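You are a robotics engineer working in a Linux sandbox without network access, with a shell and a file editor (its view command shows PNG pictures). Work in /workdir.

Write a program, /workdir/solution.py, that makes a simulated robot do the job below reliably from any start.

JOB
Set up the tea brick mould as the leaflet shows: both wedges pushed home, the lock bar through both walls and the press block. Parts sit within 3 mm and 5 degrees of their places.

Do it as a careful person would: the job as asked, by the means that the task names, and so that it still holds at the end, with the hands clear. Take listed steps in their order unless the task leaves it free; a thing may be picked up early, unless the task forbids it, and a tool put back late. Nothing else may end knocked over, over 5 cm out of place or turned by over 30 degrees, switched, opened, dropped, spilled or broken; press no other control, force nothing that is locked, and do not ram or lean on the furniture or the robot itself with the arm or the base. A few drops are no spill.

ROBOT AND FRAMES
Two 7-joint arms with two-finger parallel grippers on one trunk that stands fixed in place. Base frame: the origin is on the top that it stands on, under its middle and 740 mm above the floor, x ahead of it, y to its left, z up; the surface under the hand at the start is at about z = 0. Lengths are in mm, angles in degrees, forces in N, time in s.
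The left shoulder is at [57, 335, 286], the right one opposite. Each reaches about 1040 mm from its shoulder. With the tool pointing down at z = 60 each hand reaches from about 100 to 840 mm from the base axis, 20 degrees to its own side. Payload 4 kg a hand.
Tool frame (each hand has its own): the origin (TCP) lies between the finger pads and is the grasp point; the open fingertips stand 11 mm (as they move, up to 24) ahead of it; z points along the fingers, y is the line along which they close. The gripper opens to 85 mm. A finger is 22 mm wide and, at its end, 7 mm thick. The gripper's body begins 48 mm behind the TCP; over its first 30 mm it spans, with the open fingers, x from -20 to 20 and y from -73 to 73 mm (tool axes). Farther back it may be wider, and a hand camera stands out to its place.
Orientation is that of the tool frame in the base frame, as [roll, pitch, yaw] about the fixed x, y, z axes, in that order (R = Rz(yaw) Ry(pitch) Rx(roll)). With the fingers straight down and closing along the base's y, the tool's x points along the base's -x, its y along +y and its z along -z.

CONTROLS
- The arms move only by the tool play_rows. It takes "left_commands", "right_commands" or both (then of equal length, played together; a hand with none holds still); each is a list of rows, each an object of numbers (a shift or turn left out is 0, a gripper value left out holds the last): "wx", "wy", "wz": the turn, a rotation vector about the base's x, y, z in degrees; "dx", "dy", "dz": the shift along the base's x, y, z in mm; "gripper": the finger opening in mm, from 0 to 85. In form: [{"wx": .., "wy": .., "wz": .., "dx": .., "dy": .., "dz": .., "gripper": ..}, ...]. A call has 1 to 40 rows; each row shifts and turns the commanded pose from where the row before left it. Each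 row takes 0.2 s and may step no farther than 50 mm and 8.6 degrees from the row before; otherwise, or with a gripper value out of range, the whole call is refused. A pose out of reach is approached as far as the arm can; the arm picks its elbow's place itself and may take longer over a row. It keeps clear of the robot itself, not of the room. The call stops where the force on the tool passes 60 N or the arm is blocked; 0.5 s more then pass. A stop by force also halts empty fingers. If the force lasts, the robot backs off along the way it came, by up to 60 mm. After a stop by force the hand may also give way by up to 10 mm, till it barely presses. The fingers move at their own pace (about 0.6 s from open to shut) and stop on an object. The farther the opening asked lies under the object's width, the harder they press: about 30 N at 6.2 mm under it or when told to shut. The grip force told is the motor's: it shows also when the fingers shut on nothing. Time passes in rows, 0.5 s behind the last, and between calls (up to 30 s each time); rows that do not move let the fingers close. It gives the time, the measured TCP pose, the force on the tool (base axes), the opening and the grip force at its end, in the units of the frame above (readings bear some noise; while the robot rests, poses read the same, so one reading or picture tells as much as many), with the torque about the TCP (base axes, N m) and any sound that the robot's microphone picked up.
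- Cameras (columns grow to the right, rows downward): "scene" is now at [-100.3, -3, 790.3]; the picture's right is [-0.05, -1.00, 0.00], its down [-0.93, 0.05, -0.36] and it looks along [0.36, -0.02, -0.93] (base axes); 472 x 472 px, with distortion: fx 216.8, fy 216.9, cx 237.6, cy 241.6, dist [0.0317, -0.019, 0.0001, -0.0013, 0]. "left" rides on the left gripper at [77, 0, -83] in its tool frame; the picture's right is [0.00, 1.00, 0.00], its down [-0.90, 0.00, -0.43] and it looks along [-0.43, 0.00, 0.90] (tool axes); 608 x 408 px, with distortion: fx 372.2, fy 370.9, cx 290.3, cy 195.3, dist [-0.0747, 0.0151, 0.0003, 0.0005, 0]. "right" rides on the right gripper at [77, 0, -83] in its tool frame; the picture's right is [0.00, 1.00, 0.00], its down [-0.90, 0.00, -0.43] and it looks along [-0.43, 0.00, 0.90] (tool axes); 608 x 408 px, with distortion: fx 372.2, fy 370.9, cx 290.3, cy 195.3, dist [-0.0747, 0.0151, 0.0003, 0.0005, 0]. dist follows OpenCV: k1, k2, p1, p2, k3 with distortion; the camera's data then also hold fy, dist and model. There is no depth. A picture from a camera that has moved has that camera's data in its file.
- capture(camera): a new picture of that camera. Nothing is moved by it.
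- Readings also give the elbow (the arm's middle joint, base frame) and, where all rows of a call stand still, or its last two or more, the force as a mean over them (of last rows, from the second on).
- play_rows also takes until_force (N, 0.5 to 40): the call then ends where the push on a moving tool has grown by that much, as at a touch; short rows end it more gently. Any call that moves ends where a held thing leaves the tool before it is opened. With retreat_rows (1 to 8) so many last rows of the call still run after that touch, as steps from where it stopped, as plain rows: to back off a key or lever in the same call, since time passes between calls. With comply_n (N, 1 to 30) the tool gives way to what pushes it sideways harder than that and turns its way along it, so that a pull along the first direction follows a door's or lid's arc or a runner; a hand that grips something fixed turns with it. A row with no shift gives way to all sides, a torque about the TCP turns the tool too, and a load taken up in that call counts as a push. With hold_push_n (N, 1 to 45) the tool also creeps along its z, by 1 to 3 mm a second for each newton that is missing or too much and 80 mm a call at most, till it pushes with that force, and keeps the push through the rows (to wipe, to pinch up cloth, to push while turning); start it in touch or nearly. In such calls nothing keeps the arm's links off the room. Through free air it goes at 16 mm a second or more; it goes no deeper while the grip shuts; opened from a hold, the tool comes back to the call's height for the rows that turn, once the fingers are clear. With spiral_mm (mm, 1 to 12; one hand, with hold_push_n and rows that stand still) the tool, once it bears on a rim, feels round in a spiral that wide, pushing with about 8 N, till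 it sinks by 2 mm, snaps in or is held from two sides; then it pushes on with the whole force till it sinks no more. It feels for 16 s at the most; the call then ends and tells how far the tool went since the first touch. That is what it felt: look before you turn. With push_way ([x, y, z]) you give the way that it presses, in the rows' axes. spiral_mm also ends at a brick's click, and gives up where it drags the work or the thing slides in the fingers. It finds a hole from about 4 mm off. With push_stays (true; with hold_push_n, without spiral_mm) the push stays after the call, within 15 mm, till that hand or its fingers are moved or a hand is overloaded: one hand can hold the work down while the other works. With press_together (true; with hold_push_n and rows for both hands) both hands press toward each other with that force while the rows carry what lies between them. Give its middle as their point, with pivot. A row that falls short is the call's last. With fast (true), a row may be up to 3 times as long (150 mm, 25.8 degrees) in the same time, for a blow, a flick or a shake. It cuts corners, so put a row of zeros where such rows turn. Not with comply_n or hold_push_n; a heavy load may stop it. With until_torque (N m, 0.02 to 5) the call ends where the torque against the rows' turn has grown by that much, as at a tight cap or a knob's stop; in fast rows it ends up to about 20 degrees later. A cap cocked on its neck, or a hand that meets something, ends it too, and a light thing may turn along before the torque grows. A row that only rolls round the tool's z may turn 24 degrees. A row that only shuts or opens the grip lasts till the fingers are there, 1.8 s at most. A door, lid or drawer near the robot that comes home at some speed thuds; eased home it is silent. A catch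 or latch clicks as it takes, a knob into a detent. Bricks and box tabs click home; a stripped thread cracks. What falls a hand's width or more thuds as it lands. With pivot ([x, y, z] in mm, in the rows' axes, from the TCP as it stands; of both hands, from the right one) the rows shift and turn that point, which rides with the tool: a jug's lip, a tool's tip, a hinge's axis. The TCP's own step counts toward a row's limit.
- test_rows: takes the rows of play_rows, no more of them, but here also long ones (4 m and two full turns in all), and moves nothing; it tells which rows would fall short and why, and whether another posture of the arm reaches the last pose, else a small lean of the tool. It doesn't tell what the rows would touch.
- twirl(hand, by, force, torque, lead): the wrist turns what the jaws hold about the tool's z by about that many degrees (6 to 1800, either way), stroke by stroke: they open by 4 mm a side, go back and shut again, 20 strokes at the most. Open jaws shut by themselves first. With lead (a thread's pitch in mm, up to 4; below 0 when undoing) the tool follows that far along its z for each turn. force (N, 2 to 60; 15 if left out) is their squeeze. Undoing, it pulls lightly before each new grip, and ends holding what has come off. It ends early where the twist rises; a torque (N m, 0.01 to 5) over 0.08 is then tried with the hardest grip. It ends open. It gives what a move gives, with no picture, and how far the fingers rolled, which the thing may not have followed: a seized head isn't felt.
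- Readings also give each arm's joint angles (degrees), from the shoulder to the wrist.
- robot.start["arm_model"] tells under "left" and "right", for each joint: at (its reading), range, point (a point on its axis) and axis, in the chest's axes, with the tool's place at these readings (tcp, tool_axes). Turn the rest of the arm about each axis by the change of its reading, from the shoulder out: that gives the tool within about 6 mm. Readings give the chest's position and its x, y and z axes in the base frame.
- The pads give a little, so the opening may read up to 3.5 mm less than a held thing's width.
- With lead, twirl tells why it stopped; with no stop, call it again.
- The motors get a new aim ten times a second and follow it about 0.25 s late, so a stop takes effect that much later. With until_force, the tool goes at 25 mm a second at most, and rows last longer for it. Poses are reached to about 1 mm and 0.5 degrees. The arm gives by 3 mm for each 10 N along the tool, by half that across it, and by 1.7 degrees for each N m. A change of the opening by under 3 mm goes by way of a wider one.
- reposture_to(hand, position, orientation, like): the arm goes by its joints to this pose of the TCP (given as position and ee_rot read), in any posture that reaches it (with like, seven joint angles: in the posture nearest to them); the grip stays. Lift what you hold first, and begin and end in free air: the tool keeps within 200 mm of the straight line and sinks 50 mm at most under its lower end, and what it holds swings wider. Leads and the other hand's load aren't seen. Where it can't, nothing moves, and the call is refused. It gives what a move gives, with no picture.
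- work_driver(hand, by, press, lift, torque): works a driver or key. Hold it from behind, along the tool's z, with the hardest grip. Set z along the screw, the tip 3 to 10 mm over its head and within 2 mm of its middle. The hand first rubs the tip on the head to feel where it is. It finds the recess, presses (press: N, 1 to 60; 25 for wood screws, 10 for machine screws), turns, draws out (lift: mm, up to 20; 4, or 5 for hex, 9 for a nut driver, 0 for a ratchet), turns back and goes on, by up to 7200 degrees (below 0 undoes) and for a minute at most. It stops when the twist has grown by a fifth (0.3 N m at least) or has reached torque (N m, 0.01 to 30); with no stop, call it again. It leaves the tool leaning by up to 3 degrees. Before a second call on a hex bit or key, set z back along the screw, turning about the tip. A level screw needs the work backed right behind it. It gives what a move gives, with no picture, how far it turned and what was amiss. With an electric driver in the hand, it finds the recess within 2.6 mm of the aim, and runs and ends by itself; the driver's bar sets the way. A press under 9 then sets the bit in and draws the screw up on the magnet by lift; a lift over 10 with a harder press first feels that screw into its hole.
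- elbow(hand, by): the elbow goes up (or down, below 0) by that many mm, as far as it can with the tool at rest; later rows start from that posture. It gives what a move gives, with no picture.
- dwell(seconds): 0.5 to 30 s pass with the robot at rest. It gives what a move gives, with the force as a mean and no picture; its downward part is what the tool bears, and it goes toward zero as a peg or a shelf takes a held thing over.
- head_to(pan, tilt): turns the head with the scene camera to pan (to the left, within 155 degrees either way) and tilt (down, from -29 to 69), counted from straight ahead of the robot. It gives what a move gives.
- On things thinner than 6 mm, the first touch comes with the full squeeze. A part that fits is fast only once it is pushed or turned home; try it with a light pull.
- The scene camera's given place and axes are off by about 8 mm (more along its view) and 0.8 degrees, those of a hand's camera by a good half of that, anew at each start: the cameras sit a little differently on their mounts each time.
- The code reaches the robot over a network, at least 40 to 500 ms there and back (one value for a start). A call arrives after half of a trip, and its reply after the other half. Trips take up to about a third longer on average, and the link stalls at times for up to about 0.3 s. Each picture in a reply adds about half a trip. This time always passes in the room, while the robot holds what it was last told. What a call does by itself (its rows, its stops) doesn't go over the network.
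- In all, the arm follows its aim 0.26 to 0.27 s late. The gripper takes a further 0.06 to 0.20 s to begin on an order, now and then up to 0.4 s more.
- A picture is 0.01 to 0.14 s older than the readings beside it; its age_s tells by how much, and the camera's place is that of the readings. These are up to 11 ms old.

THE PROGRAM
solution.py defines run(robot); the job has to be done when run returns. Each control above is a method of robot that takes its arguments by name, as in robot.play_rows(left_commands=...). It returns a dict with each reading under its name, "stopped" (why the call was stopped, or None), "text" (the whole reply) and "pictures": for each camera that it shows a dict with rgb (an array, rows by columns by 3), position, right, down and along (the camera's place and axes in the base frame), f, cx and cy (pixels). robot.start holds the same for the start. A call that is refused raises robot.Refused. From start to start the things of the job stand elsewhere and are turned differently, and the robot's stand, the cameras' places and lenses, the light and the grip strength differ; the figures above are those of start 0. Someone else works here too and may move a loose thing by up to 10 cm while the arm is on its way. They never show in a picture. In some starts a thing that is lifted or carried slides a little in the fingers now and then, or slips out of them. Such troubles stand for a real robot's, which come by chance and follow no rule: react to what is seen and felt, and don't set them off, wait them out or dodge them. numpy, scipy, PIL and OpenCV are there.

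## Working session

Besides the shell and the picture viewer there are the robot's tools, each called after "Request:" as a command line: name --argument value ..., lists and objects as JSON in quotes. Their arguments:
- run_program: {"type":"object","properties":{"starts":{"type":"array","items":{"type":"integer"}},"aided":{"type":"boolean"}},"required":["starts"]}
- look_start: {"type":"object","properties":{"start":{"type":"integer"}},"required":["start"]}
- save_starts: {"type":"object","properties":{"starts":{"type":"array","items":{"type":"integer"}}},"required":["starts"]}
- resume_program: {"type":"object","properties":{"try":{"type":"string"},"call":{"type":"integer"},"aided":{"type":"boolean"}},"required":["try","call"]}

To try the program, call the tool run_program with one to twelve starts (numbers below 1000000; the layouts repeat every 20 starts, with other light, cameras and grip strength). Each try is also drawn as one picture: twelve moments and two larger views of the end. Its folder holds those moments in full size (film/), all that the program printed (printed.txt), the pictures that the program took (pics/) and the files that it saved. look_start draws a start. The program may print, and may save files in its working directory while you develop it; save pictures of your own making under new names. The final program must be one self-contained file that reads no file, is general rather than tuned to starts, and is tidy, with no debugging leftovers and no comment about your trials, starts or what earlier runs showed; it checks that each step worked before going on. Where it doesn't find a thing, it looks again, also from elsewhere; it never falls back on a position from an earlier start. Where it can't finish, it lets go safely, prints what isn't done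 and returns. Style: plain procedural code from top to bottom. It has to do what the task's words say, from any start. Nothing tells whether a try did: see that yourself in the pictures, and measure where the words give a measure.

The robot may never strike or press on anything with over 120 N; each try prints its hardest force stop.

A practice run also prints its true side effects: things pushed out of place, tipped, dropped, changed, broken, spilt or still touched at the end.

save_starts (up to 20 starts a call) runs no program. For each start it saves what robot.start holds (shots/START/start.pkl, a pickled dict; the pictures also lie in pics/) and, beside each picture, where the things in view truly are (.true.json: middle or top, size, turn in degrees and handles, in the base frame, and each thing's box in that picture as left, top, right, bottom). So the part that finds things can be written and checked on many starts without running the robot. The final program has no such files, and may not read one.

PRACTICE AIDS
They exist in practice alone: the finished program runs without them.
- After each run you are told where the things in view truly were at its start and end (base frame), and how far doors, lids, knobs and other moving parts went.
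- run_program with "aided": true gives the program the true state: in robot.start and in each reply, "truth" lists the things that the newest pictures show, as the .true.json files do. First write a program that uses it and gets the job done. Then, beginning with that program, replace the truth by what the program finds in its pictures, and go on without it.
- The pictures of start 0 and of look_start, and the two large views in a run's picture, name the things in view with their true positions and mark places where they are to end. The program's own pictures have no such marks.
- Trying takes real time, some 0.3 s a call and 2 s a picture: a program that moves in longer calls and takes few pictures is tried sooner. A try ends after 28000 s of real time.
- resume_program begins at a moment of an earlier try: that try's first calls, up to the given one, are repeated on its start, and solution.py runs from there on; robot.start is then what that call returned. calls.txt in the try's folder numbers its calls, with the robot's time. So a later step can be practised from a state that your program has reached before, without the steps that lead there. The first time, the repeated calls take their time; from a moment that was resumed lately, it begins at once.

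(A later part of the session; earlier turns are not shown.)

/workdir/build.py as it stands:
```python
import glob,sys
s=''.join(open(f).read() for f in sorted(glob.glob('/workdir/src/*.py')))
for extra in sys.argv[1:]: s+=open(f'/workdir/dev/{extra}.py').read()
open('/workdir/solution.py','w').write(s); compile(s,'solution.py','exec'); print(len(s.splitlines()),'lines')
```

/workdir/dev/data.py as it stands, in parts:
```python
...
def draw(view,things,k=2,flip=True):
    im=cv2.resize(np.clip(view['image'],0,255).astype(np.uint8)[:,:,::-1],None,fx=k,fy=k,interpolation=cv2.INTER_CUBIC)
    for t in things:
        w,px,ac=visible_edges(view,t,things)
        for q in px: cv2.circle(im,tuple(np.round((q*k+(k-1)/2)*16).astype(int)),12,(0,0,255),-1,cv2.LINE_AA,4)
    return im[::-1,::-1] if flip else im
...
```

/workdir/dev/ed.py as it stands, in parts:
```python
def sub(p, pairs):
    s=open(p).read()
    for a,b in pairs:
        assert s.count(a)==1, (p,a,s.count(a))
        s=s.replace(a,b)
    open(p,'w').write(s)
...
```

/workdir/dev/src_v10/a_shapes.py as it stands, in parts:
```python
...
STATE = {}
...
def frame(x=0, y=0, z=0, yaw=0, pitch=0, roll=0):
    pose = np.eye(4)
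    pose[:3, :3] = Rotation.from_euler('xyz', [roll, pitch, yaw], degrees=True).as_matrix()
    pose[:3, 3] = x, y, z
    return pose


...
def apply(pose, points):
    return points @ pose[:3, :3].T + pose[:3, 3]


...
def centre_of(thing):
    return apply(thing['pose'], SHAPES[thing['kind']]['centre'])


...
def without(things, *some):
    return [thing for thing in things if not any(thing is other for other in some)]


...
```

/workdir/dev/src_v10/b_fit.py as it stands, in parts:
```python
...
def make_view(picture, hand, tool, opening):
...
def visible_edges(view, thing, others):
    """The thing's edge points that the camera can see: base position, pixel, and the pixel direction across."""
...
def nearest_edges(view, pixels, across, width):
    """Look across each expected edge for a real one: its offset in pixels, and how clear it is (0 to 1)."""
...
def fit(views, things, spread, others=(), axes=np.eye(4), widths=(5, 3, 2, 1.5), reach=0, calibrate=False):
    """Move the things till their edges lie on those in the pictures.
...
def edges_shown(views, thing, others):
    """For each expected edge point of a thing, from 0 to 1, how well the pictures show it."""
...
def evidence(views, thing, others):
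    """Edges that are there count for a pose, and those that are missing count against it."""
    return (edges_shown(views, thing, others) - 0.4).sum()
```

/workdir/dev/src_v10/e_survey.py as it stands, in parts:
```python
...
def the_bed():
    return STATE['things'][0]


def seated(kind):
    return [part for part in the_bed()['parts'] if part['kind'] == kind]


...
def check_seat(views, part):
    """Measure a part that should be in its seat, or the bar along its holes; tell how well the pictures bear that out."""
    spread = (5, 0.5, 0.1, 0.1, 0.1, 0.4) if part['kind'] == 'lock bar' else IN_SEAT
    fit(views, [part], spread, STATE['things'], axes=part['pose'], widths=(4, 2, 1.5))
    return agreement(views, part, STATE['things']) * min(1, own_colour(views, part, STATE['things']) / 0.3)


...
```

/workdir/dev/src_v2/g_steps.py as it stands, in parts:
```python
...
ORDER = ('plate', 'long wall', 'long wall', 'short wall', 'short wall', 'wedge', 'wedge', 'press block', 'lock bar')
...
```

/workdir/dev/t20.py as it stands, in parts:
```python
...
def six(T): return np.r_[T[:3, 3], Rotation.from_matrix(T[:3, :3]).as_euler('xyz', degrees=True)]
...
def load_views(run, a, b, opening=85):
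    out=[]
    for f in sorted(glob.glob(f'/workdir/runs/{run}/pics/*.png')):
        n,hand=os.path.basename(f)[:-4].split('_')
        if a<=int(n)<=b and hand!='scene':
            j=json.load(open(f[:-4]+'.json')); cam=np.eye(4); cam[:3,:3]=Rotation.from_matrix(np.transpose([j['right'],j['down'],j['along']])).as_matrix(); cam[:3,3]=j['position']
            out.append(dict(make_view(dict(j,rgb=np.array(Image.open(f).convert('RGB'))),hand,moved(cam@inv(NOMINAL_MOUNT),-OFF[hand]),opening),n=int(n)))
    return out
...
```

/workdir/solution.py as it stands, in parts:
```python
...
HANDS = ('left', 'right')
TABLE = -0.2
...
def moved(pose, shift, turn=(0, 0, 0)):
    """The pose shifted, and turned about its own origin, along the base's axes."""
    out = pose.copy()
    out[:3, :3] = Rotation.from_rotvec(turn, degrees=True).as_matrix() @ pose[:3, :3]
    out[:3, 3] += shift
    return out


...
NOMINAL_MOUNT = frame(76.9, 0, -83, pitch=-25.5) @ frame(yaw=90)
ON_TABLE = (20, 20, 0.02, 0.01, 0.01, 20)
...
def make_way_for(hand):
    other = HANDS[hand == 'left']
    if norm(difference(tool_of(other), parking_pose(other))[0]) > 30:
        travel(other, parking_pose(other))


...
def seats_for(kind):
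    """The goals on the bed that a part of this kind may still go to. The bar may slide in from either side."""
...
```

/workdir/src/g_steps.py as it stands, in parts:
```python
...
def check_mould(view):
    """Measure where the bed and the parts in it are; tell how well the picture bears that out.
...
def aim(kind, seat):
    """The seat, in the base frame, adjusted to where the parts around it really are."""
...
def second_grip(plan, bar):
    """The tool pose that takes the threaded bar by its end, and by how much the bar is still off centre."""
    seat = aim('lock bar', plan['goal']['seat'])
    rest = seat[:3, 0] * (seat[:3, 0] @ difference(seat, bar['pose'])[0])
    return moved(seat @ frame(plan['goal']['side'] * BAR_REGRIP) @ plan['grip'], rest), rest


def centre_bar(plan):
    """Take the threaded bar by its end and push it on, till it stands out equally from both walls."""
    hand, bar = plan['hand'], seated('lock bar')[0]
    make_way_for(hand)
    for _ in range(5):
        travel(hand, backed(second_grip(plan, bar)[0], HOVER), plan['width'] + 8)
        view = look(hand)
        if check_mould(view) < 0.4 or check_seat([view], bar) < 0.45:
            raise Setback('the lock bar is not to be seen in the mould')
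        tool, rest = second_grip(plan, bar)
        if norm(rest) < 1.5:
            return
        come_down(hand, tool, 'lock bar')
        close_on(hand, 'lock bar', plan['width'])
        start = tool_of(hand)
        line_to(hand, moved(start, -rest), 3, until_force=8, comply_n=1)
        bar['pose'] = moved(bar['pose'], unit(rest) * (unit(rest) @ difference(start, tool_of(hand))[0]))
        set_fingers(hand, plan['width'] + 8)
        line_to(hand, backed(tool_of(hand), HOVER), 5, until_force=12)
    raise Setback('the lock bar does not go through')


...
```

```bash
cd /workdir && cat > dev/t33.py <<'EOF'
exec(open('/workdir/dev/t20.py').read().split("if __name__")[0])
import copy
def V(v): return dict(make_view(dict(v['pic'],rgb=cv2.imdecode(v['pic']['rgb'],1)),v['hand'],v['tool'],v['opening']),n=v['n'])
for r in sorted(glob.glob('runs/039*')+glob.glob('runs/040*')):
    D=pickle.load(open(r+'/views.pkl','rb')); STATE.update(D['state'])
    if not seated('lock bar'): continue
    bar=seated('lock bar')[0]; view=V(D['views'][-1])
    def off(): return six(inv(aim('lock bar',bar['seat']))@bar['pose'])[:3]
    before=off(); seat=aim('lock bar',bar['seat'])
    bar['pose']=seat@frame(before[0]); s=check_seat([view],bar); a=off()
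    bar['pose']=seat@frame(before[0]); fit([view],[bar],(5,0.5,2,0.1,0.1,0.4),STATE['things'],axes=bar['pose'],widths=(4,2,1.5)); 
    print(r[-3:],before,'snapped',a,round(s,2),'free z',off(),'centre vs bed',(centre_of(bar)-centre_of(the_bed()))[:2],flush=True)
EOF
time python dev/t33.py; grep -n "load\[" src/d_arm.py
```

```text
220 [-0.1  0.1 -0.5] snapped [-0.4  0.1 -0. ] 0.73 free z [ 0.   0.1 -0.7] centre vs bed [-0.1  0.1]
221 [ 0.1 -0.6  0. ] snapped [ 0.  -0.5 -0. ] 0.87 free z [ 0.3 -0.5 -0.5] centre vs bed [ 0.2 -0.7]
222 [-0.2  0.9  0.3] snapped [-0.1  0.7  0. ] 0.78 free z [-0.1  0.7  0. ] centre vs bed [-0.3  0.5]
223 [-0.   0.2  0.4] snapped [ 0.1  0.2 -0. ] 0.69 free z [ 0.8  0.2 -1.2] centre vs bed [-0.7 -0.8]
224 [ 0.2  0.5 -2.3] snapped [-0.5  0.4 -0. ] 0.75 free z [-0.1  0.4 -0.6] centre vs bed [-0.4 -0.1]
225 [-0.1 -0.8 -0.1] snapped [-0.1 -0.7 -0. ] 0.85 free z [ 0.2 -0.7 -0.7] centre vs bed [-0.2  0.9]
226 [0.2 0.2 1.2] snapped [-0.5  0.1  0. ] 0.73 free z [-0.3  0.1  0.4] centre vs bed [0.4 0.4]
227 [ 0.2  0.2 -0.4] snapped [-0.1  0.2 -0. ] 0.88 free z [ 0.1  0.2 -0.5] centre vs bed [0.2 0.2]
228 [ 0.8  0.7 -0.5] snapped [0.4 0.7 0. ] 0.85 free z [0.3 0.7 0.3] centre vs bed [-1.2  0.8]
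237 [ 0.2  0.2 -0.4] snapped [ 0.5  0.1 -0. ] 0.76 free z [ 0.2  0.1 -0.3] centre vs bed [-0.6  0.1]
229 [0.6 0.6 2.9] snapped [1.8 0.5 0. ] 0.74 free z [1.8 0.5 0.1] centre vs bed [ 0.4 -1.7]
230 [ 0.2 -0.6 -0.2] snapped [ 0.1 -0.5 -0. ] 0.79 free z [ 0.5 -0.5 -0.8] centre vs bed [-0.5  0.7]
231 [ 0.5 -0.1  0.3] snapped [0.6 0.  0. ] 0.81 free z [0.4 0.  0.5] centre vs bed [ 0.1 -0.4]
232 [ 0.   0.8 -0.4] snapped [-0.2  0.7 -0. ] 0.86 free z [ 0.3  0.8 -1. ] centre vs bed [-0.3 -0.5]
233 [ 0.8  0.7 -0.9] snapped [ 1.3  0.7 -0. ] 0.88 free z [ 1.1  0.7 -0.4] centre vs bed [-1.2 -0.8]
234 [-0.2 -0.  -0.5] snapped [ 0.1 -0.  -0. ] 0.71 free z [ 0.  -0.  -0.1] centre vs bed [-0.  0.]
235 [ 0.3 -0.9 -0.1] snapped [ 0.2 -0.7 -0. ] 0.78 free z [ 0.4 -0.7 -0.3] centre vs bed [ 0.3 -0.8]
236 [0.7 0.3 0.2] snapped [0.7 0.2 0. ] 0.79 free z [0.6 0.2 0.1] centre vs bed [ 0.6 -0.3]
238 [-0.1  0.8  0.8] snapped [0.4 0.7 0. ] 0.74 free z [0.3 0.7 0.1] centre vs bed [ 0.5 -0.3]
121:        load['thing']['pose'] = tool_of(hand) @ load['in_hand']
122:        if reading(hand, 'opening') < load['width'] - 5:
124:            STATE['things'] = without(STATE['things'], load['thing'])
125:            STATE['dropped'].add(load['thing']['kind'])
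126:            raise Setback(f"the {load['thing']['kind']} slipped out of the fingers")
163:    around = obstacles(hand, load and load['thing'])
167:        return min(gap, load_clearance(load['thing']['kind'], pose @ load['in_hand'], around, floor)) if load else gap
real	0m3.544s
user	0m2.793s
sys	0m0.476s
```

```bash
cd /workdir && python - <<'EOF'
exec(open('dev/ed.py').read())
sub('src/g_steps.py',[("""    hand, bar = plan['hand'], seated('lock bar')[0]
    make_way_for(hand)
""","""    hand, bar = plan['hand'], seated('lock bar')[0]
    bar['pose'] = moved(aim('lock bar', plan['goal']['seat']), second_grip(plan, bar)[1])  # the holes set its height
    make_way_for(hand)
""")])
EOF
python build.py && python -m py_compile solution.py && cp -r src dev/src_v11 && cp solution.py dev/solution_v11_clean.py && cat > dev/t34.py <<'EOF'
exec(open('/workdir/dev/t20.py').read().split("if __name__")[0])
R='041_start241'
ns=sorted(int(os.path.basename(f).split('_')[0]) for f in glob.glob(f'runs/{R}/pics/*.png') if 'scene' not in f and not os.path.basename(f).startswith('000'))
STATE.update(things=[], mount={hand: NOMINAL_MOUNT for hand in HANDS})
views=load_views(R,ns[0],ns[5])
bed=dict(kind='bed',pose=frame(311,29,TABLE,-93),parts=[]); STATE['things']=[bed]
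fit(views, [bed], ON_TABLE, reach=14, calibrate=True); close=[]
for v in load_views(R,ns[6],ns[13]):
    close.append(v); fit(views + close, [bed], ON_TABLE, reach=30, calibrate=True)
print(six(bed['pose']))
for kind in ORDER:
    g=seats_for(kind)[0]; bed['parts'].append(dict(kind=kind,seat=g['seat'],pose=g['pose']))
STATE['things']+=bed['parts']
view=load_views(R,753,753,18)[0]; bar=seated('lock bar')[0]
print(check_mould(view))
for z in (0,3,-3):
    bar['pose']=aim('lock bar',bar['seat'])@frame(z=z); s=check_seat([view],bar); print(z,round(s,2),six(inv(aim('lock bar',bar['seat']))@bar['pose'])[:3],centre_of(bar),centre_of(bed))
bar['pose']=aim('lock bar',bar['seat']); check_seat([view],bar)
cv2.imwrite('/tmp/a.png',draw(view,[bar],k=1.6))
EOF
timeout 90 python dev/t34.py
```

```text
1781 lines
[310.9  29.2  -0.2   0.    0.  -92.5]
0.9277209458587706
0 0.75 [ 1.   0.6 -0. ] [311.7  29.7  66.5] [310.6  29.    9.7]
3 0.79 [1.4 0.6 3. ] [312.1  29.7  69.5] [310.6  29.    9.7]
-3 0.76 [-0.4  0.6 -3. ] [310.2  29.8  63.5] [310.6  29.    9.7]
```

View /tmp/a.png

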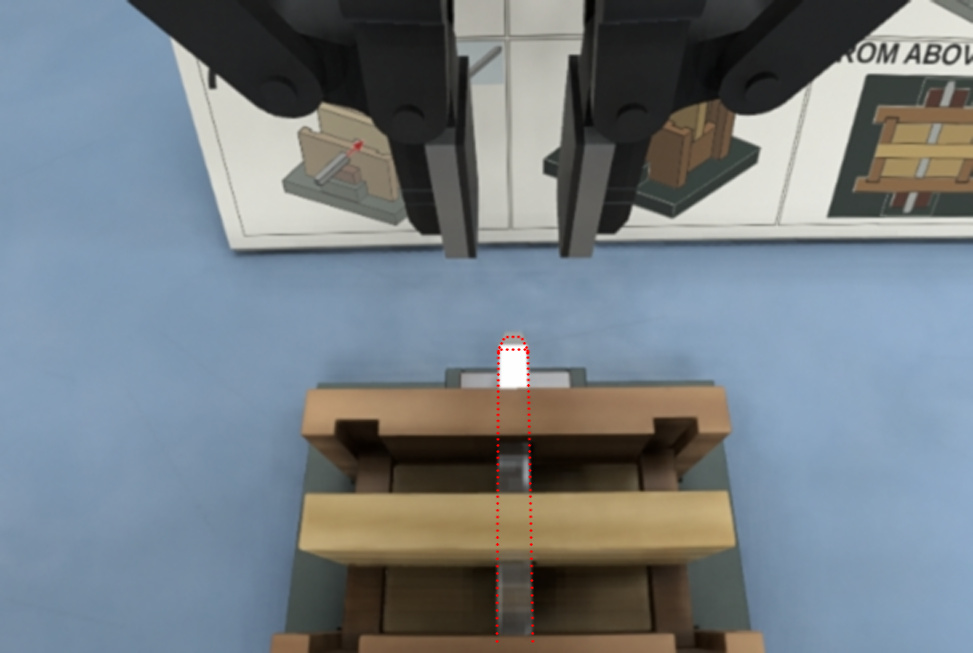

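```bash
cd /workdir && sed -n 95,103p src/a_shapes.py && grep -n "def edge_points" -A28 src/a_shapes.py; cat >> dev/t34.py <<'EOF'
def curve(view,bar):
    seat=aim('lock bar',bar['seat']); o=six(inv(seat)@bar['pose']); base=seat@frame(0,o[1]); out=[]
    for x in np.arange(-6,6.1,0.5)+round(o[0]):
        t=dict(bar,pose=base@frame(x)); others=without(STATE['things'],bar)
        w,px,ac=visible_edges(view,t,others); end=abs(apply(inv(t['pose']),w)[:,0])>59
        off,clear=nearest_edges(view,px,ac,1.5); sh=np.minimum(2*clear,1)*np.exp(-0.5*(off/0.8)**2)
        out.append((x,sh[end].mean() if end.any() else 0,end.sum()))
    out=np.array(out); return round(o[0],1),out[out[:,1].argmax()],' '.join(f'{v*100:.0f}' for v in out[:,1])
print(241,*curve(view,bar))
for s0 in (-2,0,2,4):
    t=dict(bar,pose=aim('lock bar',bar['seat'])@frame(s0,0.6)); fit([view],[t],(5,0.5,0.1,0.1,0.1,0.4),without(STATE['things'],bar),axes=t['pose'],widths=(4,2,1.5)); print(s0,six(inv(aim('lock bar',bar['seat']))@t['pose'])[:3],evidence([view],t,without(STATE['things'],bar)))
def V(v): return dict(make_view(dict(v['pic'],rgb=cv2.imdecode(v['pic']['rgb'],1)),v['hand'],v['tool'],v['opening']),n=v['n'])
for r in sorted(glob.glob('runs/039*')+glob.glob('runs/040*')):
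    D=pickle.load(open(r+'/views.pkl','rb')); STATE.update(D['state'])
    if not seated('lock bar'): continue
    bar=seated('lock bar')[0]; view=V(D['views'][-1]); seat=aim('lock bar',bar['seat'])
    bar['pose']=seat@frame(six(inv(seat)@bar['pose'])[0]); check_seat([view],bar); print(r[-3:],*curve(view,bar))
EOF
timeout 90 python dev/t34.py
```

```text
        'long wall': [box(-6, 6, -7.4, 7.4, 0, 51.4), box(-6, 6, -7.4, 7.4, 62.9, 71.8)] + mirrored(0, [
            box(6, 41.55, -7.4, 7.4, 0, 71.8), box(41.55, 54.85, -7.4, 7.4, 0, 8.6),
            box(41.55, 54.85, -2.5, 7.4, 8.6, 71.8), box(54.85, 64.9, -7.4, 7.4, 0, 71.8)]),
        'short wall': [box(-31.3, 31.3, -5.95, 5.95, 0, 35.8)],
        'wedge': [wedge],
        'press block': [box(-41.1, 41.1, -26.2, 26.2, 0, 13.5), box(-6, 6, -6.85, 6.85, 13.5, 21),
                        box(-6, 6, -6.85, 6.85, 33.2, 61.8)] + mirrored(0, [box(6, 53.9, -6.85, 6.85, 13.5, 61.8)]),
        'lock bar': [box(-59.2, 59.2, -4.95, 4.95, 0, 9.9)] + mirrored(0, [bar_tip])}

[310.9  29.2  -0.2   0.    0.  -92.5]
0.9277209458587706
0 0.75 [ 1.   0.6 -0. ] [311.7  29.7  66.5] [310.6  29.    9.7]
3 0.79 [1.4 0.6 3. ] [312.1  29.7  69.5] [310.6  29.    9.7]
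-3 0.76 [-0.4  0.6 -3. ] [310.2  29.8  63.5] [310.6  29.    9.7]
241 1.0 [ 3.   0.9 18. ] 35 33 32 31 32 38 47 46 35 39 53 45 44 46 55 79 87 60 34 41 28 18 9 6 17
-2 [-1.9  0.6 -0. ] 26.741875395965113
0 [-0.2  0.6 -0. ] 28.290767150948554
2 [ 2.9  0.6 -0. ] 36.13452834070958
4 [ 2.9  0.6 -0. ] 36.06422682066236
220 -0.4 [-0.5  0.7 57. ] 19 17 20 25 26 32 41 46 46 47 58 69 63 49 42 47 52 50 47 44 34 30 24 29 35
221 0.0 [ 0.   0.9 20. ] 35 43 57 53 38 39 45 42 41 45 52 71 90 73 49 47 41 33 31 23 20 25 29 16 7
222 -0.1 [ 0.   0.8 57. ] 21 17 20 22 25 32 35 43 42 40 48 65 77 65 52 52 54 49 44 43 37 32 29 28 29
223 0.1 [ 0.   0.6 55. ] 26 19 21 24 29 42 47 37 39 54 57 56 62 56 48 56 61 54 53 56 58 53 54 54 57
224 -0.5 [-0.5  0.7 56. ] 26 20 19 27 33 32 43 40 45 44 56 71 62 48 48 61 55 44 38 33 32 36 37 36 39
225 -0.1 [ 0.   0.9 17. ] 40 56 75 64 41 30 32 33 34 39 53 80 89 59 37 40 35 23 10 11 11 17 16 6 2
226 -0.5 [-0.5  0.6 57. ] 19 21 25 29 31 35 37 41 45 49 60 63 56 43 40 40 37 26 23 21 15 10 9 13 19
227 -0.1 [ 0.   0.9 18. ] 35 44 49 47 39 52 47 41 48 49 56 81 93 64 38 47 32 18 10 11 18 20 16 6 2
228 0.4 [ 0.5  0.9 19. ] 41 51 56 57 51 39 34 34 36 39 46 57 81 87 58 34 27 23 19 10 8 13 18 15 4
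237 0.5 [ 0.5  0.7 57. ] 28 30 30 31 37 38 42 50 57 50 46 51 66 69 56 44 37 37 30 22 23 28 26 18 22
229 1.8 [ 2.   0.6 57. ] 20 16 15 22 27 27 32 43 43 42 49 62 65 56 51 54 53 45 39 38 36 31 26 23 23
230 0.1 [ 0.   0.7 57. ] 25 25 23 23 32 36 32 34 45 50 50 65 75 69 57 50 62 63 58 53 46 41 41 45 47
231 0.6 [ 0.5  0.6 18. ] 34 31 31 29 27 27 30 34 38 41 50 58 54 43 34 28 16 6 2 4 16 24 16 8 3
232 -0.2 [ 0.   0.9 18. ] 39 62 80 70 49 53 47 40 43 46 59 85 88 53 29 41 28 11 7 11 24 29 16 3 1
233 1.3 [ 1.5  0.9 18. ] 1 3 12 22 16 11 19 19 25 45 45 49 80 90 63 50 45 40 47 51 32 41 50 45 33
234 0.1 [ 0.   0.7 57. ] 31 25 22 25 28 31 34 38 41 45 39 52 65 56 42 41 40 33 26 26 21 14 13 16 11
235 0.2 [ 0.5  0.7 57. ] 21 14 17 20 27 31 37 44 52 52 53 59 71 71 59 49 48 55 49 42 37 35 32 28 26
236 0.7 [ 0.5  0.7 57. ] 19 21 29 39 39 47 54 56 51 49 57 75 75 57 54 53 51 52 51 46 37 31 28 27 28
238 0.4 [ 0.5  0.7 57. ] 21 18 19 18 19 21 23 33 40 38 44 51 63 67 58 48 45 47 48 42 38 37 33 27 24
```

```bash
cd /workdir && python - <<'EOF'
exec(open('dev/ed.py').read())
sub('src/g_steps.py',[("def centre_bar(plan):", '''def measure_bar(view, bar):
    """Measure how far in the bar is, and tell how well the picture bears that out.

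    The two edges of its tip look alike, so the fit begins from several places.
    """
    expected, results = bar['pose'], []
    for out in (0, -2, 2, -4, 4):
        bar['pose'] = expected @ frame(out)
        score = check_seat([view], bar)
        world = visible_edges(view, bar, STATE['things'])[0]
        at_tip = edges_shown([view], bar, STATE['things'])[norm(world - centre_of(bar), axis=1) > 59]
        results.append((at_tip.sum() / (len(at_tip) + 1), score, bar['pose']))
    _, score, bar['pose'] = max(results, key=lambda result: result[0])
    return score


def centre_bar(plan):'''),("check_seat([view], bar) < 0.45","measure_bar(view, bar) < 0.45")])
s=open('dev/t34.py').read().split("def curve")[0].split("for z in (0,3,-3)")[0]
s+='''
def off(bar): return six(inv(aim('lock bar',bar['seat']))@bar['pose'])[:3]
for x in (-1,0,1,3):
    bar['pose']=aim('lock bar',bar['seat'])@frame(x); print(241,x,round(measure_bar(view,bar),2),off(bar))
def V(v): return dict(make_view(dict(v['pic'],rgb=cv2.imdecode(v['pic']['rgb'],1)),v['hand'],v['tool'],v['opening']),n=v['n'])
for r in sorted(glob.glob('runs/039*')+glob.glob('runs/040*')):
    D=pickle.load(open(r+'/views.pkl','rb')); STATE.update(D['state'])
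    if not seated('lock bar'): continue
    bar=seated('lock bar')[0]; out=[]
    for v in D['views'][-2:]:
        view=V(v); bar['pose']=v['things'][[t['kind'] for t in v['things']].index('lock bar')]['pose']; x=off(bar)[0]
        for d in (0,1.5,-1.5):
            bar['pose']=aim('lock bar',bar['seat'])@frame(x+d); s=measure_bar(view,bar); out.append(f'{off(bar)[0]:.1f}({s:.2f})')
        out.append(f'was {x:.1f} |')
    print(r[-3:],*out,flush=True)
'''
open('dev/t35.py','w').write(s)
EOF
timeout 120 python dev/t35.py
```

```text
[310.9  29.2  -0.2   0.    0.  -92.5]
0.9277209458587706
241 -1 0.85 [ 2.9  0.6 -0. ]
241 0 0.85 [ 2.9  0.6 -0. ]
241 1 0.85 [ 2.9  0.6 -0. ]
241 3 0.85 [ 2.9  0.6 -0. ]
220 -37.3(0.82) -37.3(0.82) -37.3(0.82) was -36.9 | -0.4(0.74) -0.4(0.74) -0.4(0.74) was -0.1 |
221 38.0(0.83) 38.0(0.83) 38.0(0.83) was 38.0 | 0.0(0.88) 0.0(0.88) 0.0(0.88) was 0.1 |
222 -38.1(0.87) -38.1(0.87) -38.1(0.87) was -38.2 | -0.1(0.78) -0.1(0.78) -0.1(0.78) was -0.2 |
223 -38.4(0.84) -38.4(0.84) -38.4(0.84) was -38.5 | 0.1(0.69) 0.1(0.69) 0.1(0.69) was -0.0 |
224 -38.5(0.80) -38.5(0.80) -38.5(0.80) was -37.8 | -0.5(0.75) -0.5(0.75) -0.5(0.75) was 0.2 |
225 38.0(0.79) 38.0(0.79) 38.0(0.79) was 38.0 | -0.1(0.85) -0.1(0.85) -0.1(0.85) was -0.1 |
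226 38.3(0.77) 38.3(0.77) 38.3(0.77) was 38.7 | -0.6(0.73) -0.5(0.74) -0.5(0.73) was 0.2 |
227 36.4(0.81) 36.4(0.81) 36.4(0.81) was 36.6 | -0.1(0.88) -0.1(0.88) -0.1(0.88) was 0.2 |
228 37.5(0.81) 37.5(0.81) 37.6(0.81) was 37.9 | 0.4(0.85) 0.4(0.85) 0.4(0.84) was 0.8 |
237 37.7(0.88) 37.7(0.88) 37.7(0.88) was 37.6 | 0.5(0.76) 0.5(0.76) 0.5(0.76) was 0.2 |
229 -37.2(0.84) -37.2(0.84) -37.1(0.84) was -38.3 | 1.8(0.74) 1.8(0.74) 1.8(0.74) was 0.6 |
230 -37.0(0.83) -37.0(0.83) -37.0(0.83) was -36.9 | 0.1(0.79) 0.1(0.79) 0.1(0.79) was 0.2 |
231 38.4(0.76) 38.4(0.74) 38.4(0.74) was 38.5 | 0.5(0.82) 0.6(0.82) 0.5(0.82) was 0.5 |
232 36.2(0.82) 36.2(0.82) 36.2(0.82) was 36.4 | -0.2(0.86) -0.2(0.86) -0.2(0.86) was 0.0 |
233 -35.8(0.81) -35.8(0.81) -35.8(0.81) was -36.3 | 1.3(0.88) 1.3(0.88) 1.3(0.88) was 0.8 |
234 36.8(0.81) 35.0(0.82) 36.8(0.81) was 36.7 | 0.1(0.72) 0.1(0.71) 0.1(0.72) was -0.2 |
235 -37.4(0.79) -37.4(0.79) -37.4(0.79) was -37.4 | 0.2(0.79) 0.2(0.79) 0.2(0.79) was 0.3 |
236 -38.1(0.83) -38.1(0.83) -38.1(0.83) was -38.0 | 0.7(0.79) 0.7(0.79) 0.7(0.79) was 0.7 |
238 -37.3(0.82) -37.3(0.83) -37.3(0.83) was -37.6 | 0.4(0.74) 0.4(0.74) 0.4(0.74) was -0.1 |
```

```bash
cd /workdir && python build.py && python -m py_compile solution.py && rm -rf dev/src_v11 && cp -r src dev/src_v11 && cp solution.py dev/solution_v11_clean.py && grep -c "development\|pickle" solution.py; diff dev/solution_v10_clean.py solution.py
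```

```text
1797 lines
0
1609a1610,1625
> def measure_bar(view, bar):
>     """Measure how far in the bar is, and tell how well the picture bears that out.
> 
>     The two edges of its tip look alike, so the fit begins from several places.
>     """
>     expected, results = bar['pose'], []
>     for out in (0, -2, 2, -4, 4):
>         bar['pose'] = expected @ frame(out)
>         score = check_seat([view], bar)
>         world = visible_edges(view, bar, STATE['things'])[0]
>         at_tip = edges_shown([view], bar, STATE['things'])[norm(world - centre_of(bar), axis=1) > 59]
>         results.append((at_tip.sum() / (len(at_tip) + 1), score, bar['pose']))
>     _, score, bar['pose'] = max(results, key=lambda result: result[0])
>     return score
> 
> 
1612a1629
>     bar['pose'] = moved(aim('lock bar', plan['goal']['seat']), second_grip(plan, bar)[1])  # the holes set its height
1617c1634
<         if check_mould(view) < 0.4 or check_seat([view], bar) < 0.45:
---
>         if check_mould(view) < 0.4 or measure_bar(view, bar) < 0.45:
```

Request:
run_program --starts '[242,243,244,245,246]'

```text
start 242: the program ran to its end; ended at 1323 s after 468 calls; force stops 0; side effects: none; picture: runs/042_start242/film.png
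truly, at the start (base frame, mm): iron mould bed middle [330.0, -111.0, 19.0], turned 107.0 degrees; brass pattern plate middle [138.0, 71.0, 6.0], turned -93.0 degrees; long mould wall middle [357.0, 72.0, 36.0], turned -72.0 degrees; short mould wall middle [433.0, 133.0, 18.0], turned -74.0 degrees; dark wedge middle [280.0, 30.0, 19.0], turned 127.0 degrees; long mould wall middle [410.0, -328.0, 36.0], turned -91.0 degrees; short mould wall middle [267.0, -444.0, 18.0], turned 132.0 degrees; dark wedge middle [204.0, -328.0, 19.0], turned 54.0 degrees; press block middle [56.0, -174.0, 31.0], turned 31.0 degrees; steel lock bar middle [452.0, -18.0, 5.0], turned -4.0 degrees; brick mould leaflet middle [598.0, -72.0, 133.0], turned -88.0 degrees; flask collar middle [350.0, -585.0, 15.0], turned -90.0 degrees; bamboo flask cap middle [375.0, -685.0, 17.0], turned -90.0 degrees; grip sleeve middle [255.0, -665.0, 28.0], turned -90.0 degrees; tea flask leaflet middle [539.0, -800.0, 133.0], turned -90.0 degrees
truly, at the end (base frame, mm): iron mould bed middle [330.0, -112.0, 19.0], turned 107.0 degrees; long mould wall middle [364.0, -101.0, 46.0], turned -73.0 degrees; short mould wall middle [345.0, -157.0, 36.0], turned -73.0 degrees; long mould wall middle [297.0, -121.0, 46.0], turned 107.0 degrees; short mould wall middle [317.0, -65.0, 36.0], turned 107.0 degrees; dark wedge middle [282.0, -127.0, 37.0], turned 107.0 degrees; press block middle [331.0, -111.0, 71.0], turned -73.0 degrees; steel lock bar middle [329.0, -111.0, 66.0], turned 107.0 degrees; tea tin lid middle [290.0, 690.0, 81.0], turned 90.0 degrees; glass flask middle [295.0, -800.0, 60.0], turned -90.0 degrees; tea tin middle [290.0, 690.0, 34.0], turned 90.0 degrees; grip sleeve middle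 [255.0, -665.0, 28.0], turned -90.0 degrees; bamboo flask cap middle [375.0, -685.0, 17.0], turned -90.0 degrees; tea flask leaflet middle [539.0, -800.0, 133.0], turned -90.0 degrees; flask collar middle [350.0, -585.0, 15.0], turned -90.0 degrees; leaf dish middle [70.0, 780.0, -2.0], turned 90.0 degrees
Setback: the long wall slipped out of the fingers
Setback: the short wall slipped out of the fingers
The mould is set up.

start 243: the program ran to its end; ended at 832 s after 319 calls; force stops 0; side effects: none; picture: runs/042_start243/film.png
truly, at the start (base frame, mm): iron mould bed middle [214.0, 427.0, 19.0], turned -76.0 degrees; brass pattern plate middle [132.0, 651.0, 6.0], turned 40.0 degrees; long mould wall middle [350.0, 635.0, 36.0], turned -98.0 degrees; short mould wall middle [422.0, 507.0, 18.0], turned -110.0 degrees; dark wedge middle [274.0, 605.0, 19.0], turned 167.0 degrees; long mould wall middle [283.0, 189.0, 36.0], turned -62.0 degrees; short mould wall middle [163.0, 560.0, 18.0], turned 71.0 degrees; dark wedge middle [430.0, 445.0, 19.0], turned -177.0 degrees; press block middle [127.0, 139.0, 31.0], turned -33.0 degrees; steel lock bar middle [352.0, 423.0, 5.0], turned 12.0 degrees; flask collar middle [350.0, -85.0, 15.0], turned -90.0 degrees; bamboo flask cap middle [375.0, -185.0, 17.0], turned -90.0 degrees; grip sleeve middle [255.0, -165.0, 28.0], turned -90.0 degrees; brick mould leaflet middle [594.0, 459.0, 133.0], turned -87.0 degrees; tea flask leaflet middle [539.0, -300.0, 133.0], turned -90.0 degrees
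truly, at the end (base frame, mm): iron mould bed middle [214.0, 427.0, 19.0], turned -76.0 degrees; long mould wall middle [181.0, 418.0, 46.0], turned 103.0 degrees; long mould wall middle [248.0, 435.0, 46.0], turned -76.0 degrees; short mould wall middle [225.0, 380.0, 36.0], turned 104.0 degrees; dark wedge middle [263.0, 439.0, 37.0], turned -76.0 degrees; press block middle [214.0, 427.0, 71.0], turned -77.0 degrees; steel lock bar middle [213.0, 427.0, 66.0], turned -76.0 degrees
The mould is set up.

start 244: the program ran to its end; ended at 863 s after 327 calls; force stops 0; side effects: none; picture: runs/042_start244/film.png
truly, at the start (base frame, mm): iron mould bed middle [271.0, 20.0, 19.0], turned 179.0 degrees; brass pattern plate middle [101.0, 115.0, 6.0], turned -120.0 degrees; long mould wall middle [382.0, 209.0, 36.0], turned -97.0 degrees; short mould wall middle [315.0, 276.0, 18.0], turned -129.0 degrees; dark wedge middle [429.0, 38.0, 19.0], turned 99.0 degrees; long mould wall middle [371.0, -163.0, 36.0], turned -112.0 degrees; short mould wall middle [95.0, -19.0, 18.0], turned 161.0 degrees; dark wedge middle [285.0, -144.0, 19.0], turned 146.0 degrees; press block middle [194.0, -261.0, 31.0], turned -82.0 degrees; steel lock bar middle [475.0, -251.0, 5.0], turned 159.0 degrees; brick mould leaflet middle [580.0, 55.0, 133.0], turned -83.0 degrees; flask collar middle [350.0, -485.0, 15.0], turned -90.0 degrees
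truly, at the end (base frame, mm): iron mould bed middle [271.0, 20.0, 19.0], turned 179.0 degrees; brass pattern plate middle [271.0, 20.0, 21.0], turned 179.0 degrees; long mould wall middle [272.0, 54.0, 46.0], turned -1.0 degrees; short mould wall middle [223.0, 21.0, 36.0], turned -2.0 degrees; dark wedge middle [272.0, 70.0, 37.0], turned -2.0 degrees; long mould wall middle [270.0, -15.0, 46.0], turned 179.0 degrees; short mould wall middle [319.0, 18.0, 36.0], turned 179.0 degrees; dark wedge middle [269.0, -31.0, 37.0], turned 179.0 degrees; press block middle [271.0, 20.0, 71.0], turned -1.0 degrees; steel lock bar middle [271.0, 20.0, 66.0], turned 178.0 degrees; glass flask middle [295.0, -700.0, 60.0], turned -90.0 degrees; tea tin middle [290.0, 790.0, 34.0], turned 90.0 degrees; leaf basket middle [360.0, -830.0, 27.0], turned -90.0 degrees; tea flask leaflet middle [539.0, -700.0, 133.0], turned -90.0 degrees; grip sleeve middle [255.0, -565.0, 28.0], turned -90.0 degrees; bamboo flask cap middle [375.0, -585.0, 17.0], turned -90.0 degrees
Setback: the fingers did not close on the press block
The mould is set up.

start 245: the program ran to its end; ended at 1059 s after 373 calls; force stops 0; side effects: none; picture: runs/042_start245/film.png
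truly, at the start (base frame, mm): iron mould bed middle [314.0, -122.0, 19.0], turned -89.0 degrees; brass pattern plate middle [278.0, 144.0, 6.0], turned -149.0 degrees; long mould wall middle [453.0, 68.0, 36.0], turned -95.0 degrees; short mould wall middle [330.0, 42.0, 18.0], turned -55.0 degrees; dark wedge middle [125.0, -12.0, 19.0], turned 66.0 degrees; long mould wall middle [432.0, -323.0, 36.0], turned -66.0 degrees; short mould wall middle [179.0, -210.0, 18.0], turned -47.0 degrees; dark wedge middle [217.0, -6.0, 19.0], turned -161.0 degrees; press block middle [297.0, -370.0, 31.0], turned -152.0 degrees; steel lock bar middle [431.0, -106.0, 5.0], turned -15.0 degrees; brick mould leaflet middle [598.0, -107.0, 133.0], turned -90.0 degrees; flask collar middle [350.0, -585.0, 15.0], turned -90.0 degrees; bamboo flask cap middle [375.0, -685.0, 17.0], turned -90.0 degrees; tea flask leaflet middle [539.0, -800.0, 133.0], turned -90.0 degrees; glass flask middle [295.0, -800.0, 60.0], turned -90.0 degrees
truly, at the end (base frame, mm): iron mould bed middle [314.0, -122.0, 19.0], turned -89.0 degrees; long mould wall middle [348.0, -122.0, 46.0], turned -89.0 degrees; short mould wall middle [313.0, -74.0, 36.0], turned 91.0 degrees; dark wedge middle [263.0, -123.0, 37.0], turned 91.0 degrees; long mould wall middle [279.0, -123.0, 46.0], turned 91.0 degrees; short mould wall middle [315.0, -171.0, 36.0], turned 91.0 degrees; press block middle [314.0, -122.0, 71.0], turned 91.0 degrees; steel lock bar middle [314.0, -122.0, 66.0], turned -89.0 degrees; tea tin lid middle [290.0, 690.0, 81.0], turned 90.0 degrees; glass flask middle [295.0, -800.0, 60.0], turned -90.0 degrees; tea tin middle [290.0, 690.0, 34.0], turned 90.0 degrees; grip sleeve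 middle [255.0, -665.0, 28.0], turned -90.0 degrees; bamboo flask cap middle [375.0, -685.0, 17.0], turned -90.0 degrees; tea flask leaflet middle [539.0, -800.0, 133.0], turned -90.0 degrees; flask collar middle [350.0, -585.0, 15.0], turned -90.0 degrees; leaf dish middle [70.0, 780.0, -2.0], turned 90.0 degrees
Setback: the press block slipped out of the fingers
The mould is set up.

start 246: the program ran to its end; ended at 2119 s after 691 calls; force stops 0; side effects: none; picture: runs/042_start246/film.png
truly, at the start (base frame, mm): iron mould bed middle [253.0, -97.0, 19.0], turned 9.0 degrees; brass pattern plate middle [228.0, 81.0, 6.0], turned 166.0 degrees; long mould wall middle [408.0, 163.0, 36.0], turned -64.0 degrees; short mould wall middle [212.0, 240.0, 18.0], turned 97.0 degrees; dark wedge middle [325.0, 229.0, 19.0], turned -89.0 degrees; long mould wall middle [415.0, -238.0, 36.0], turned -121.0 degrees; short mould wall middle [324.0, -359.0, 18.0], turned 91.0 degrees; dark wedge middle [96.0, -236.0, 19.0], turned -172.0 degrees; press block middle [290.0, -289.0, 31.0], turned 7.0 degrees; steel lock bar middle [416.0, -82.0, 5.0], turned 166.0 degrees; brick mould leaflet middle [595.0, 45.0, 133.0], turned -91.0 degrees; flask collar middle [350.0, -535.0, 15.0], turned -90.0 degrees; tea flask leaflet middle [539.0, -750.0, 133.0], turned -90.0 degrees
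truly, at the end (base frame, mm): iron mould bed middle [253.0, -97.0, 19.0], turned 9.0 degrees; long mould wall middle [247.0, -63.0, 46.0], turned 9.0 degrees; short mould wall middle [205.0, -104.0, 36.0], turned -171.0 degrees; dark wedge middle [245.0, -48.0, 37.0], turned 9.0 degrees; long mould wall middle [259.0, -131.0, 46.0], turned -171.0 degrees; short mould wall middle [300.0, -89.0, 36.0], turned 9.0 degrees; dark wedge middle [261.0, -147.0, 37.0], turned -171.0 degrees; press block middle [253.0, -96.0, 71.0], turned -171.0 degrees; steel lock bar middle [253.0, -96.0, 66.0], turned 9.0 degrees; glass flask middle [295.0, -750.0, 60.0], turned -90.0 degrees; tea tin middle [290.0, 740.0, 34.0], turned 90.0 degrees; tea flask leaflet middle [539.0, -750.0, 133.0], turned -90.0 degrees; grip sleeve middle [255.0, -615.0, 28.0], turned -90.0 degrees; bamboo flask cap middle [375.0, -635.0, 17.0], turned -90.0 degrees; flask collar middle [350.0, -535.0, 15.0], turned -90.0 degrees
Setback: the plate slipped out of the fingers
Setback: the plate slipped out of the fingers
Setback: the plate slipped out of the fingers
Setback: the short wall slipped out of the fingers
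Setback: the press block slipped out of the fingers
The mould is set up.
```

```bash
cd /workdir && cat dev/ends.py | head -20; python - <<'EOF'
import glob,cv2,numpy as np
ims=[]
for r in sorted(glob.glob('runs/041_start2[34]*')+glob.glob('runs/042*')):
    f=sorted([p for p in glob.glob(r+'/pics/*.png') if 'scene' not in p],key=lambda p:int(p.split('/')[-1].split('_')[0]))
    im=cv2.imread(f[-2])[::-1,::-1].copy(); cv2.putText(im,r[-3:],(5,25),0,0.8,(0,255,255),2); ims.append(cv2.resize(im,None,fx=0.7,fy=0.7))
cv2.imwrite('/tmp/b.png',np.vstack([np.hstack(ims[:4]),np.hstack(ims[4:8])]))
EOF
python dev/ends.py 042
```

```text
import cv2,numpy as np,sys,glob
rows=[]
for d in sorted(glob.glob(f'runs/{sys.argv[1]}_start*')):
    fs=sorted(glob.glob(d+'/film/*.png')); a=cv2.imread(d+'/pics/000_scene.png'); b=cv2.imread(fs[-1])
    b=cv2.resize(b,a.shape[1::-1])
    im=np.hstack([a[70:300,60:460],b[70:300,60:460]]); cv2.putText(im,d[-3:],(5,20),0,0.7,(0,0,255),2); rows.append(im)
if len(rows)%2: rows.append(rows[0]*0)
cv2.imwrite('/tmp/a.png',np.vstack([np.hstack(rows[i:i+2]) for i in range(0,len(rows),2)]))
```

Request:
run_program --starts '[247,248]'

```text
start 247: the program ran to its end; ended at 818 s after 308 calls; force stops 0; side effects: none; picture: runs/043_start247/film.png
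truly, at the start (base frame, mm): iron mould bed middle [266.0, 76.0, 19.0], turned -94.0 degrees; brass pattern plate middle [15.0, 127.0, 6.0], turned 134.0 degrees; long mould wall middle [284.0, 272.0, 36.0], turned -65.0 degrees; short mould wall middle [347.0, 215.0, 18.0], turned 3.0 degrees; dark wedge middle [142.0, 32.0, 19.0], turned -32.0 degrees; long mould wall middle [274.0, -127.0, 36.0], turned -84.0 degrees; short mould wall middle [382.0, -79.0, 18.0], turned 171.0 degrees; dark wedge middle [188.0, -159.0, 19.0], turned -156.0 degrees; press block middle [84.0, -211.0, 31.0], turned -98.0 degrees; steel lock bar middle [377.0, 65.0, 5.0], turned -175.0 degrees; brick mould leaflet middle [544.0, 60.0, 133.0], turned -90.0 degrees; flask collar middle [300.0, -435.0, 15.0], turned -90.0 degrees
truly, at the end (base frame, mm): iron mould bed middle [266.0, 76.0, 19.0], turned -94.0 degrees; long mould wall middle [300.0, 74.0, 46.0], turned -94.0 degrees; short mould wall middle [263.0, 28.0, 36.0], turned -94.0 degrees; dark wedge middle [215.0, 80.0, 37.0], turned 86.0 degrees; long mould wall middle [231.0, 79.0, 46.0], turned 86.0 degrees; short mould wall middle [269.0, 124.0, 36.0], turned 86.0 degrees; dark wedge middle [316.0, 73.0, 37.0], turned -94.0 degrees; press block middle [265.0, 76.0, 71.0], turned 86.0 degrees; steel lock bar middle [266.0, 76.0, 66.0], turned -94.0 degrees; leaf basket middle [310.0, -780.0, 27.0], turned -90.0 degrees; glass flask middle [245.0, -650.0, 60.0], turned -90.0 degrees; tea flask leaflet middle [489.0, -650.0, 133.0], turned -90.0 degrees; bamboo flask cap middle [325.0, -535.0, 17.0], turned -90.0 degrees; grip sleeve middle [205.0, -515.0, 28.0], turned -90.0 degrees
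The mould is set up.

start 248: the program ran to its end; ended at 848 s after 293 calls; force stops 0; side effects: none; picture: runs/043_start248/film.png
truly, at the start (base frame, mm): iron mould bed middle [199.0, -42.0, 19.0], turned -19.0 degrees; brass pattern plate middle [197.0, 184.0, 6.0], turned -138.0 degrees; long mould wall middle [362.0, 133.0, 36.0], turned -61.0 degrees; short mould wall middle [289.0, 262.0, 18.0], turned 106.0 degrees; dark wedge middle [385.0, -37.0, 19.0], turned -7.0 degrees; long mould wall middle [366.0, -154.0, 36.0], turned -103.0 degrees; short mould wall middle [396.0, -260.0, 18.0], turned 82.0 degrees; dark wedge middle [171.0, -316.0, 19.0], turned 38.0 degrees; press block middle [256.0, -228.0, 31.0], turned -78.0 degrees; steel lock bar middle [519.0, 172.0, 5.0], turned -164.0 degrees; brick mould leaflet middle [568.0, -145.0, 133.0], turned -97.0 degrees; flask collar middle [350.0, -535.0, 15.0], turned -90.0 degrees; bamboo flask cap middle [375.0, -635.0, 17.0], turned -90.0 degrees
truly, at the end (base frame, mm): iron mould bed middle [199.0, -42.0, 19.0], turned -19.0 degrees; long mould wall middle [210.0, -9.0, 46.0], turned -19.0 degrees; short mould wall middle [153.0, -26.0, 36.0], turned -19.0 degrees; dark wedge middle [182.0, -89.0, 37.0], turned 161.0 degrees; long mould wall middle [187.0, -74.0, 46.0], turned 161.0 degrees; short mould wall middle [244.0, -58.0, 36.0], turned -19.0 degrees; dark wedge middle [216.0, 6.0, 37.0], turned -19.0 degrees; press block middle [198.0, -42.0, 71.0], turned -19.0 degrees; steel lock bar middle [198.0, -41.0, 66.0], turned 161.0 degrees; tea tin lid middle [290.0, 740.0, 81.0], turned 90.0 degrees; glass flask middle [295.0, -750.0, 60.0], turned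 -90.0 degrees; tea tin middle [290.0, 740.0, 34.0], turned 90.0 degrees; tea flask leaflet middle [539.0, -750.0, 133.0], turned -90.0 degrees; leaf basket middle [360.0, -880.0, 27.0], turned -90.0 degrees; grip sleeve middle [255.0, -615.0, 28.0], turned -90.0 degrees; bamboo flask cap middle [375.0, -635.0, 17.0], turned -90.0 degrees
The mould is set up.
```

```bash
cd /workdir && python - <<'EOF'
import glob,cv2,numpy as np
ims=[]
for r in [glob.glob(f'runs/04[123]_start{n}')[0] for n in (242,243,245)]:
    f=sorted([p for p in glob.glob(r+'/pics/*.png') if 'scene' not in p],key=lambda p:int(p.split('/')[-1].split('_')[0]))
    row=[]
    for p in (f[-8],f[-4],f[-3]):
        im=(255*(cv2.imread(p)[::-1,::-1]/255.)**0.75).astype(np.uint8).copy(); cv2.putText(im,r[-3:]+' '+p.split('/')[-1],(5,25),0,0.8,(0,255,255),2); row.append(cv2.resize(im,None,fx=0.8,fy=0.8))
    ims.append(np.hstack(row))
cv2.imwrite('/tmp/b.png',np.vstack(ims))
EOF
cmp solution.py runs/043_start248/solution.py && echo same; grep -n "#" solution.py | grep -v -- "-----" | cut -c1-170
```

```text
same
423:# Colour against the mat's, in logarithms: the range of red over blue, of green over both, and of brightness.
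688:    if kind in ('short wall', 'lock bar'):  # alike on all sides, so whichever side is up is the top
1163:# Ways to hold each kind of part: the axis along which the fingers close, its width there, and spots for the fingertips.
1174:# Where each kind of part sits on the bed, on one side or at one end; the other is half a turn away.
1179:# How the open hand may come at a part: its roll about the fingertips, and by how much it is wider than the part.
1181:# Where the hand has no room to go lower, it lets a wedge go this far over its seat, with the thin end in the pocket.
1183:# How far out of its seat the bar is when it comes down beside the mould, and when the hand takes its second grip.
1406:# How far a held part may be off if it has kept its place in the fingers, if it has slid down, and if it was pushed about.
1408:# Heights over the seat at which a part first meets a narrow gap, the highest first.
1410:# Where to try next, in mm across the way in, when a part does not enter.
1629:    bar['pose'] = moved(aim('lock bar', plan['goal']['seat']), second_grip(plan, bar)[1])  # the holes set its height
```

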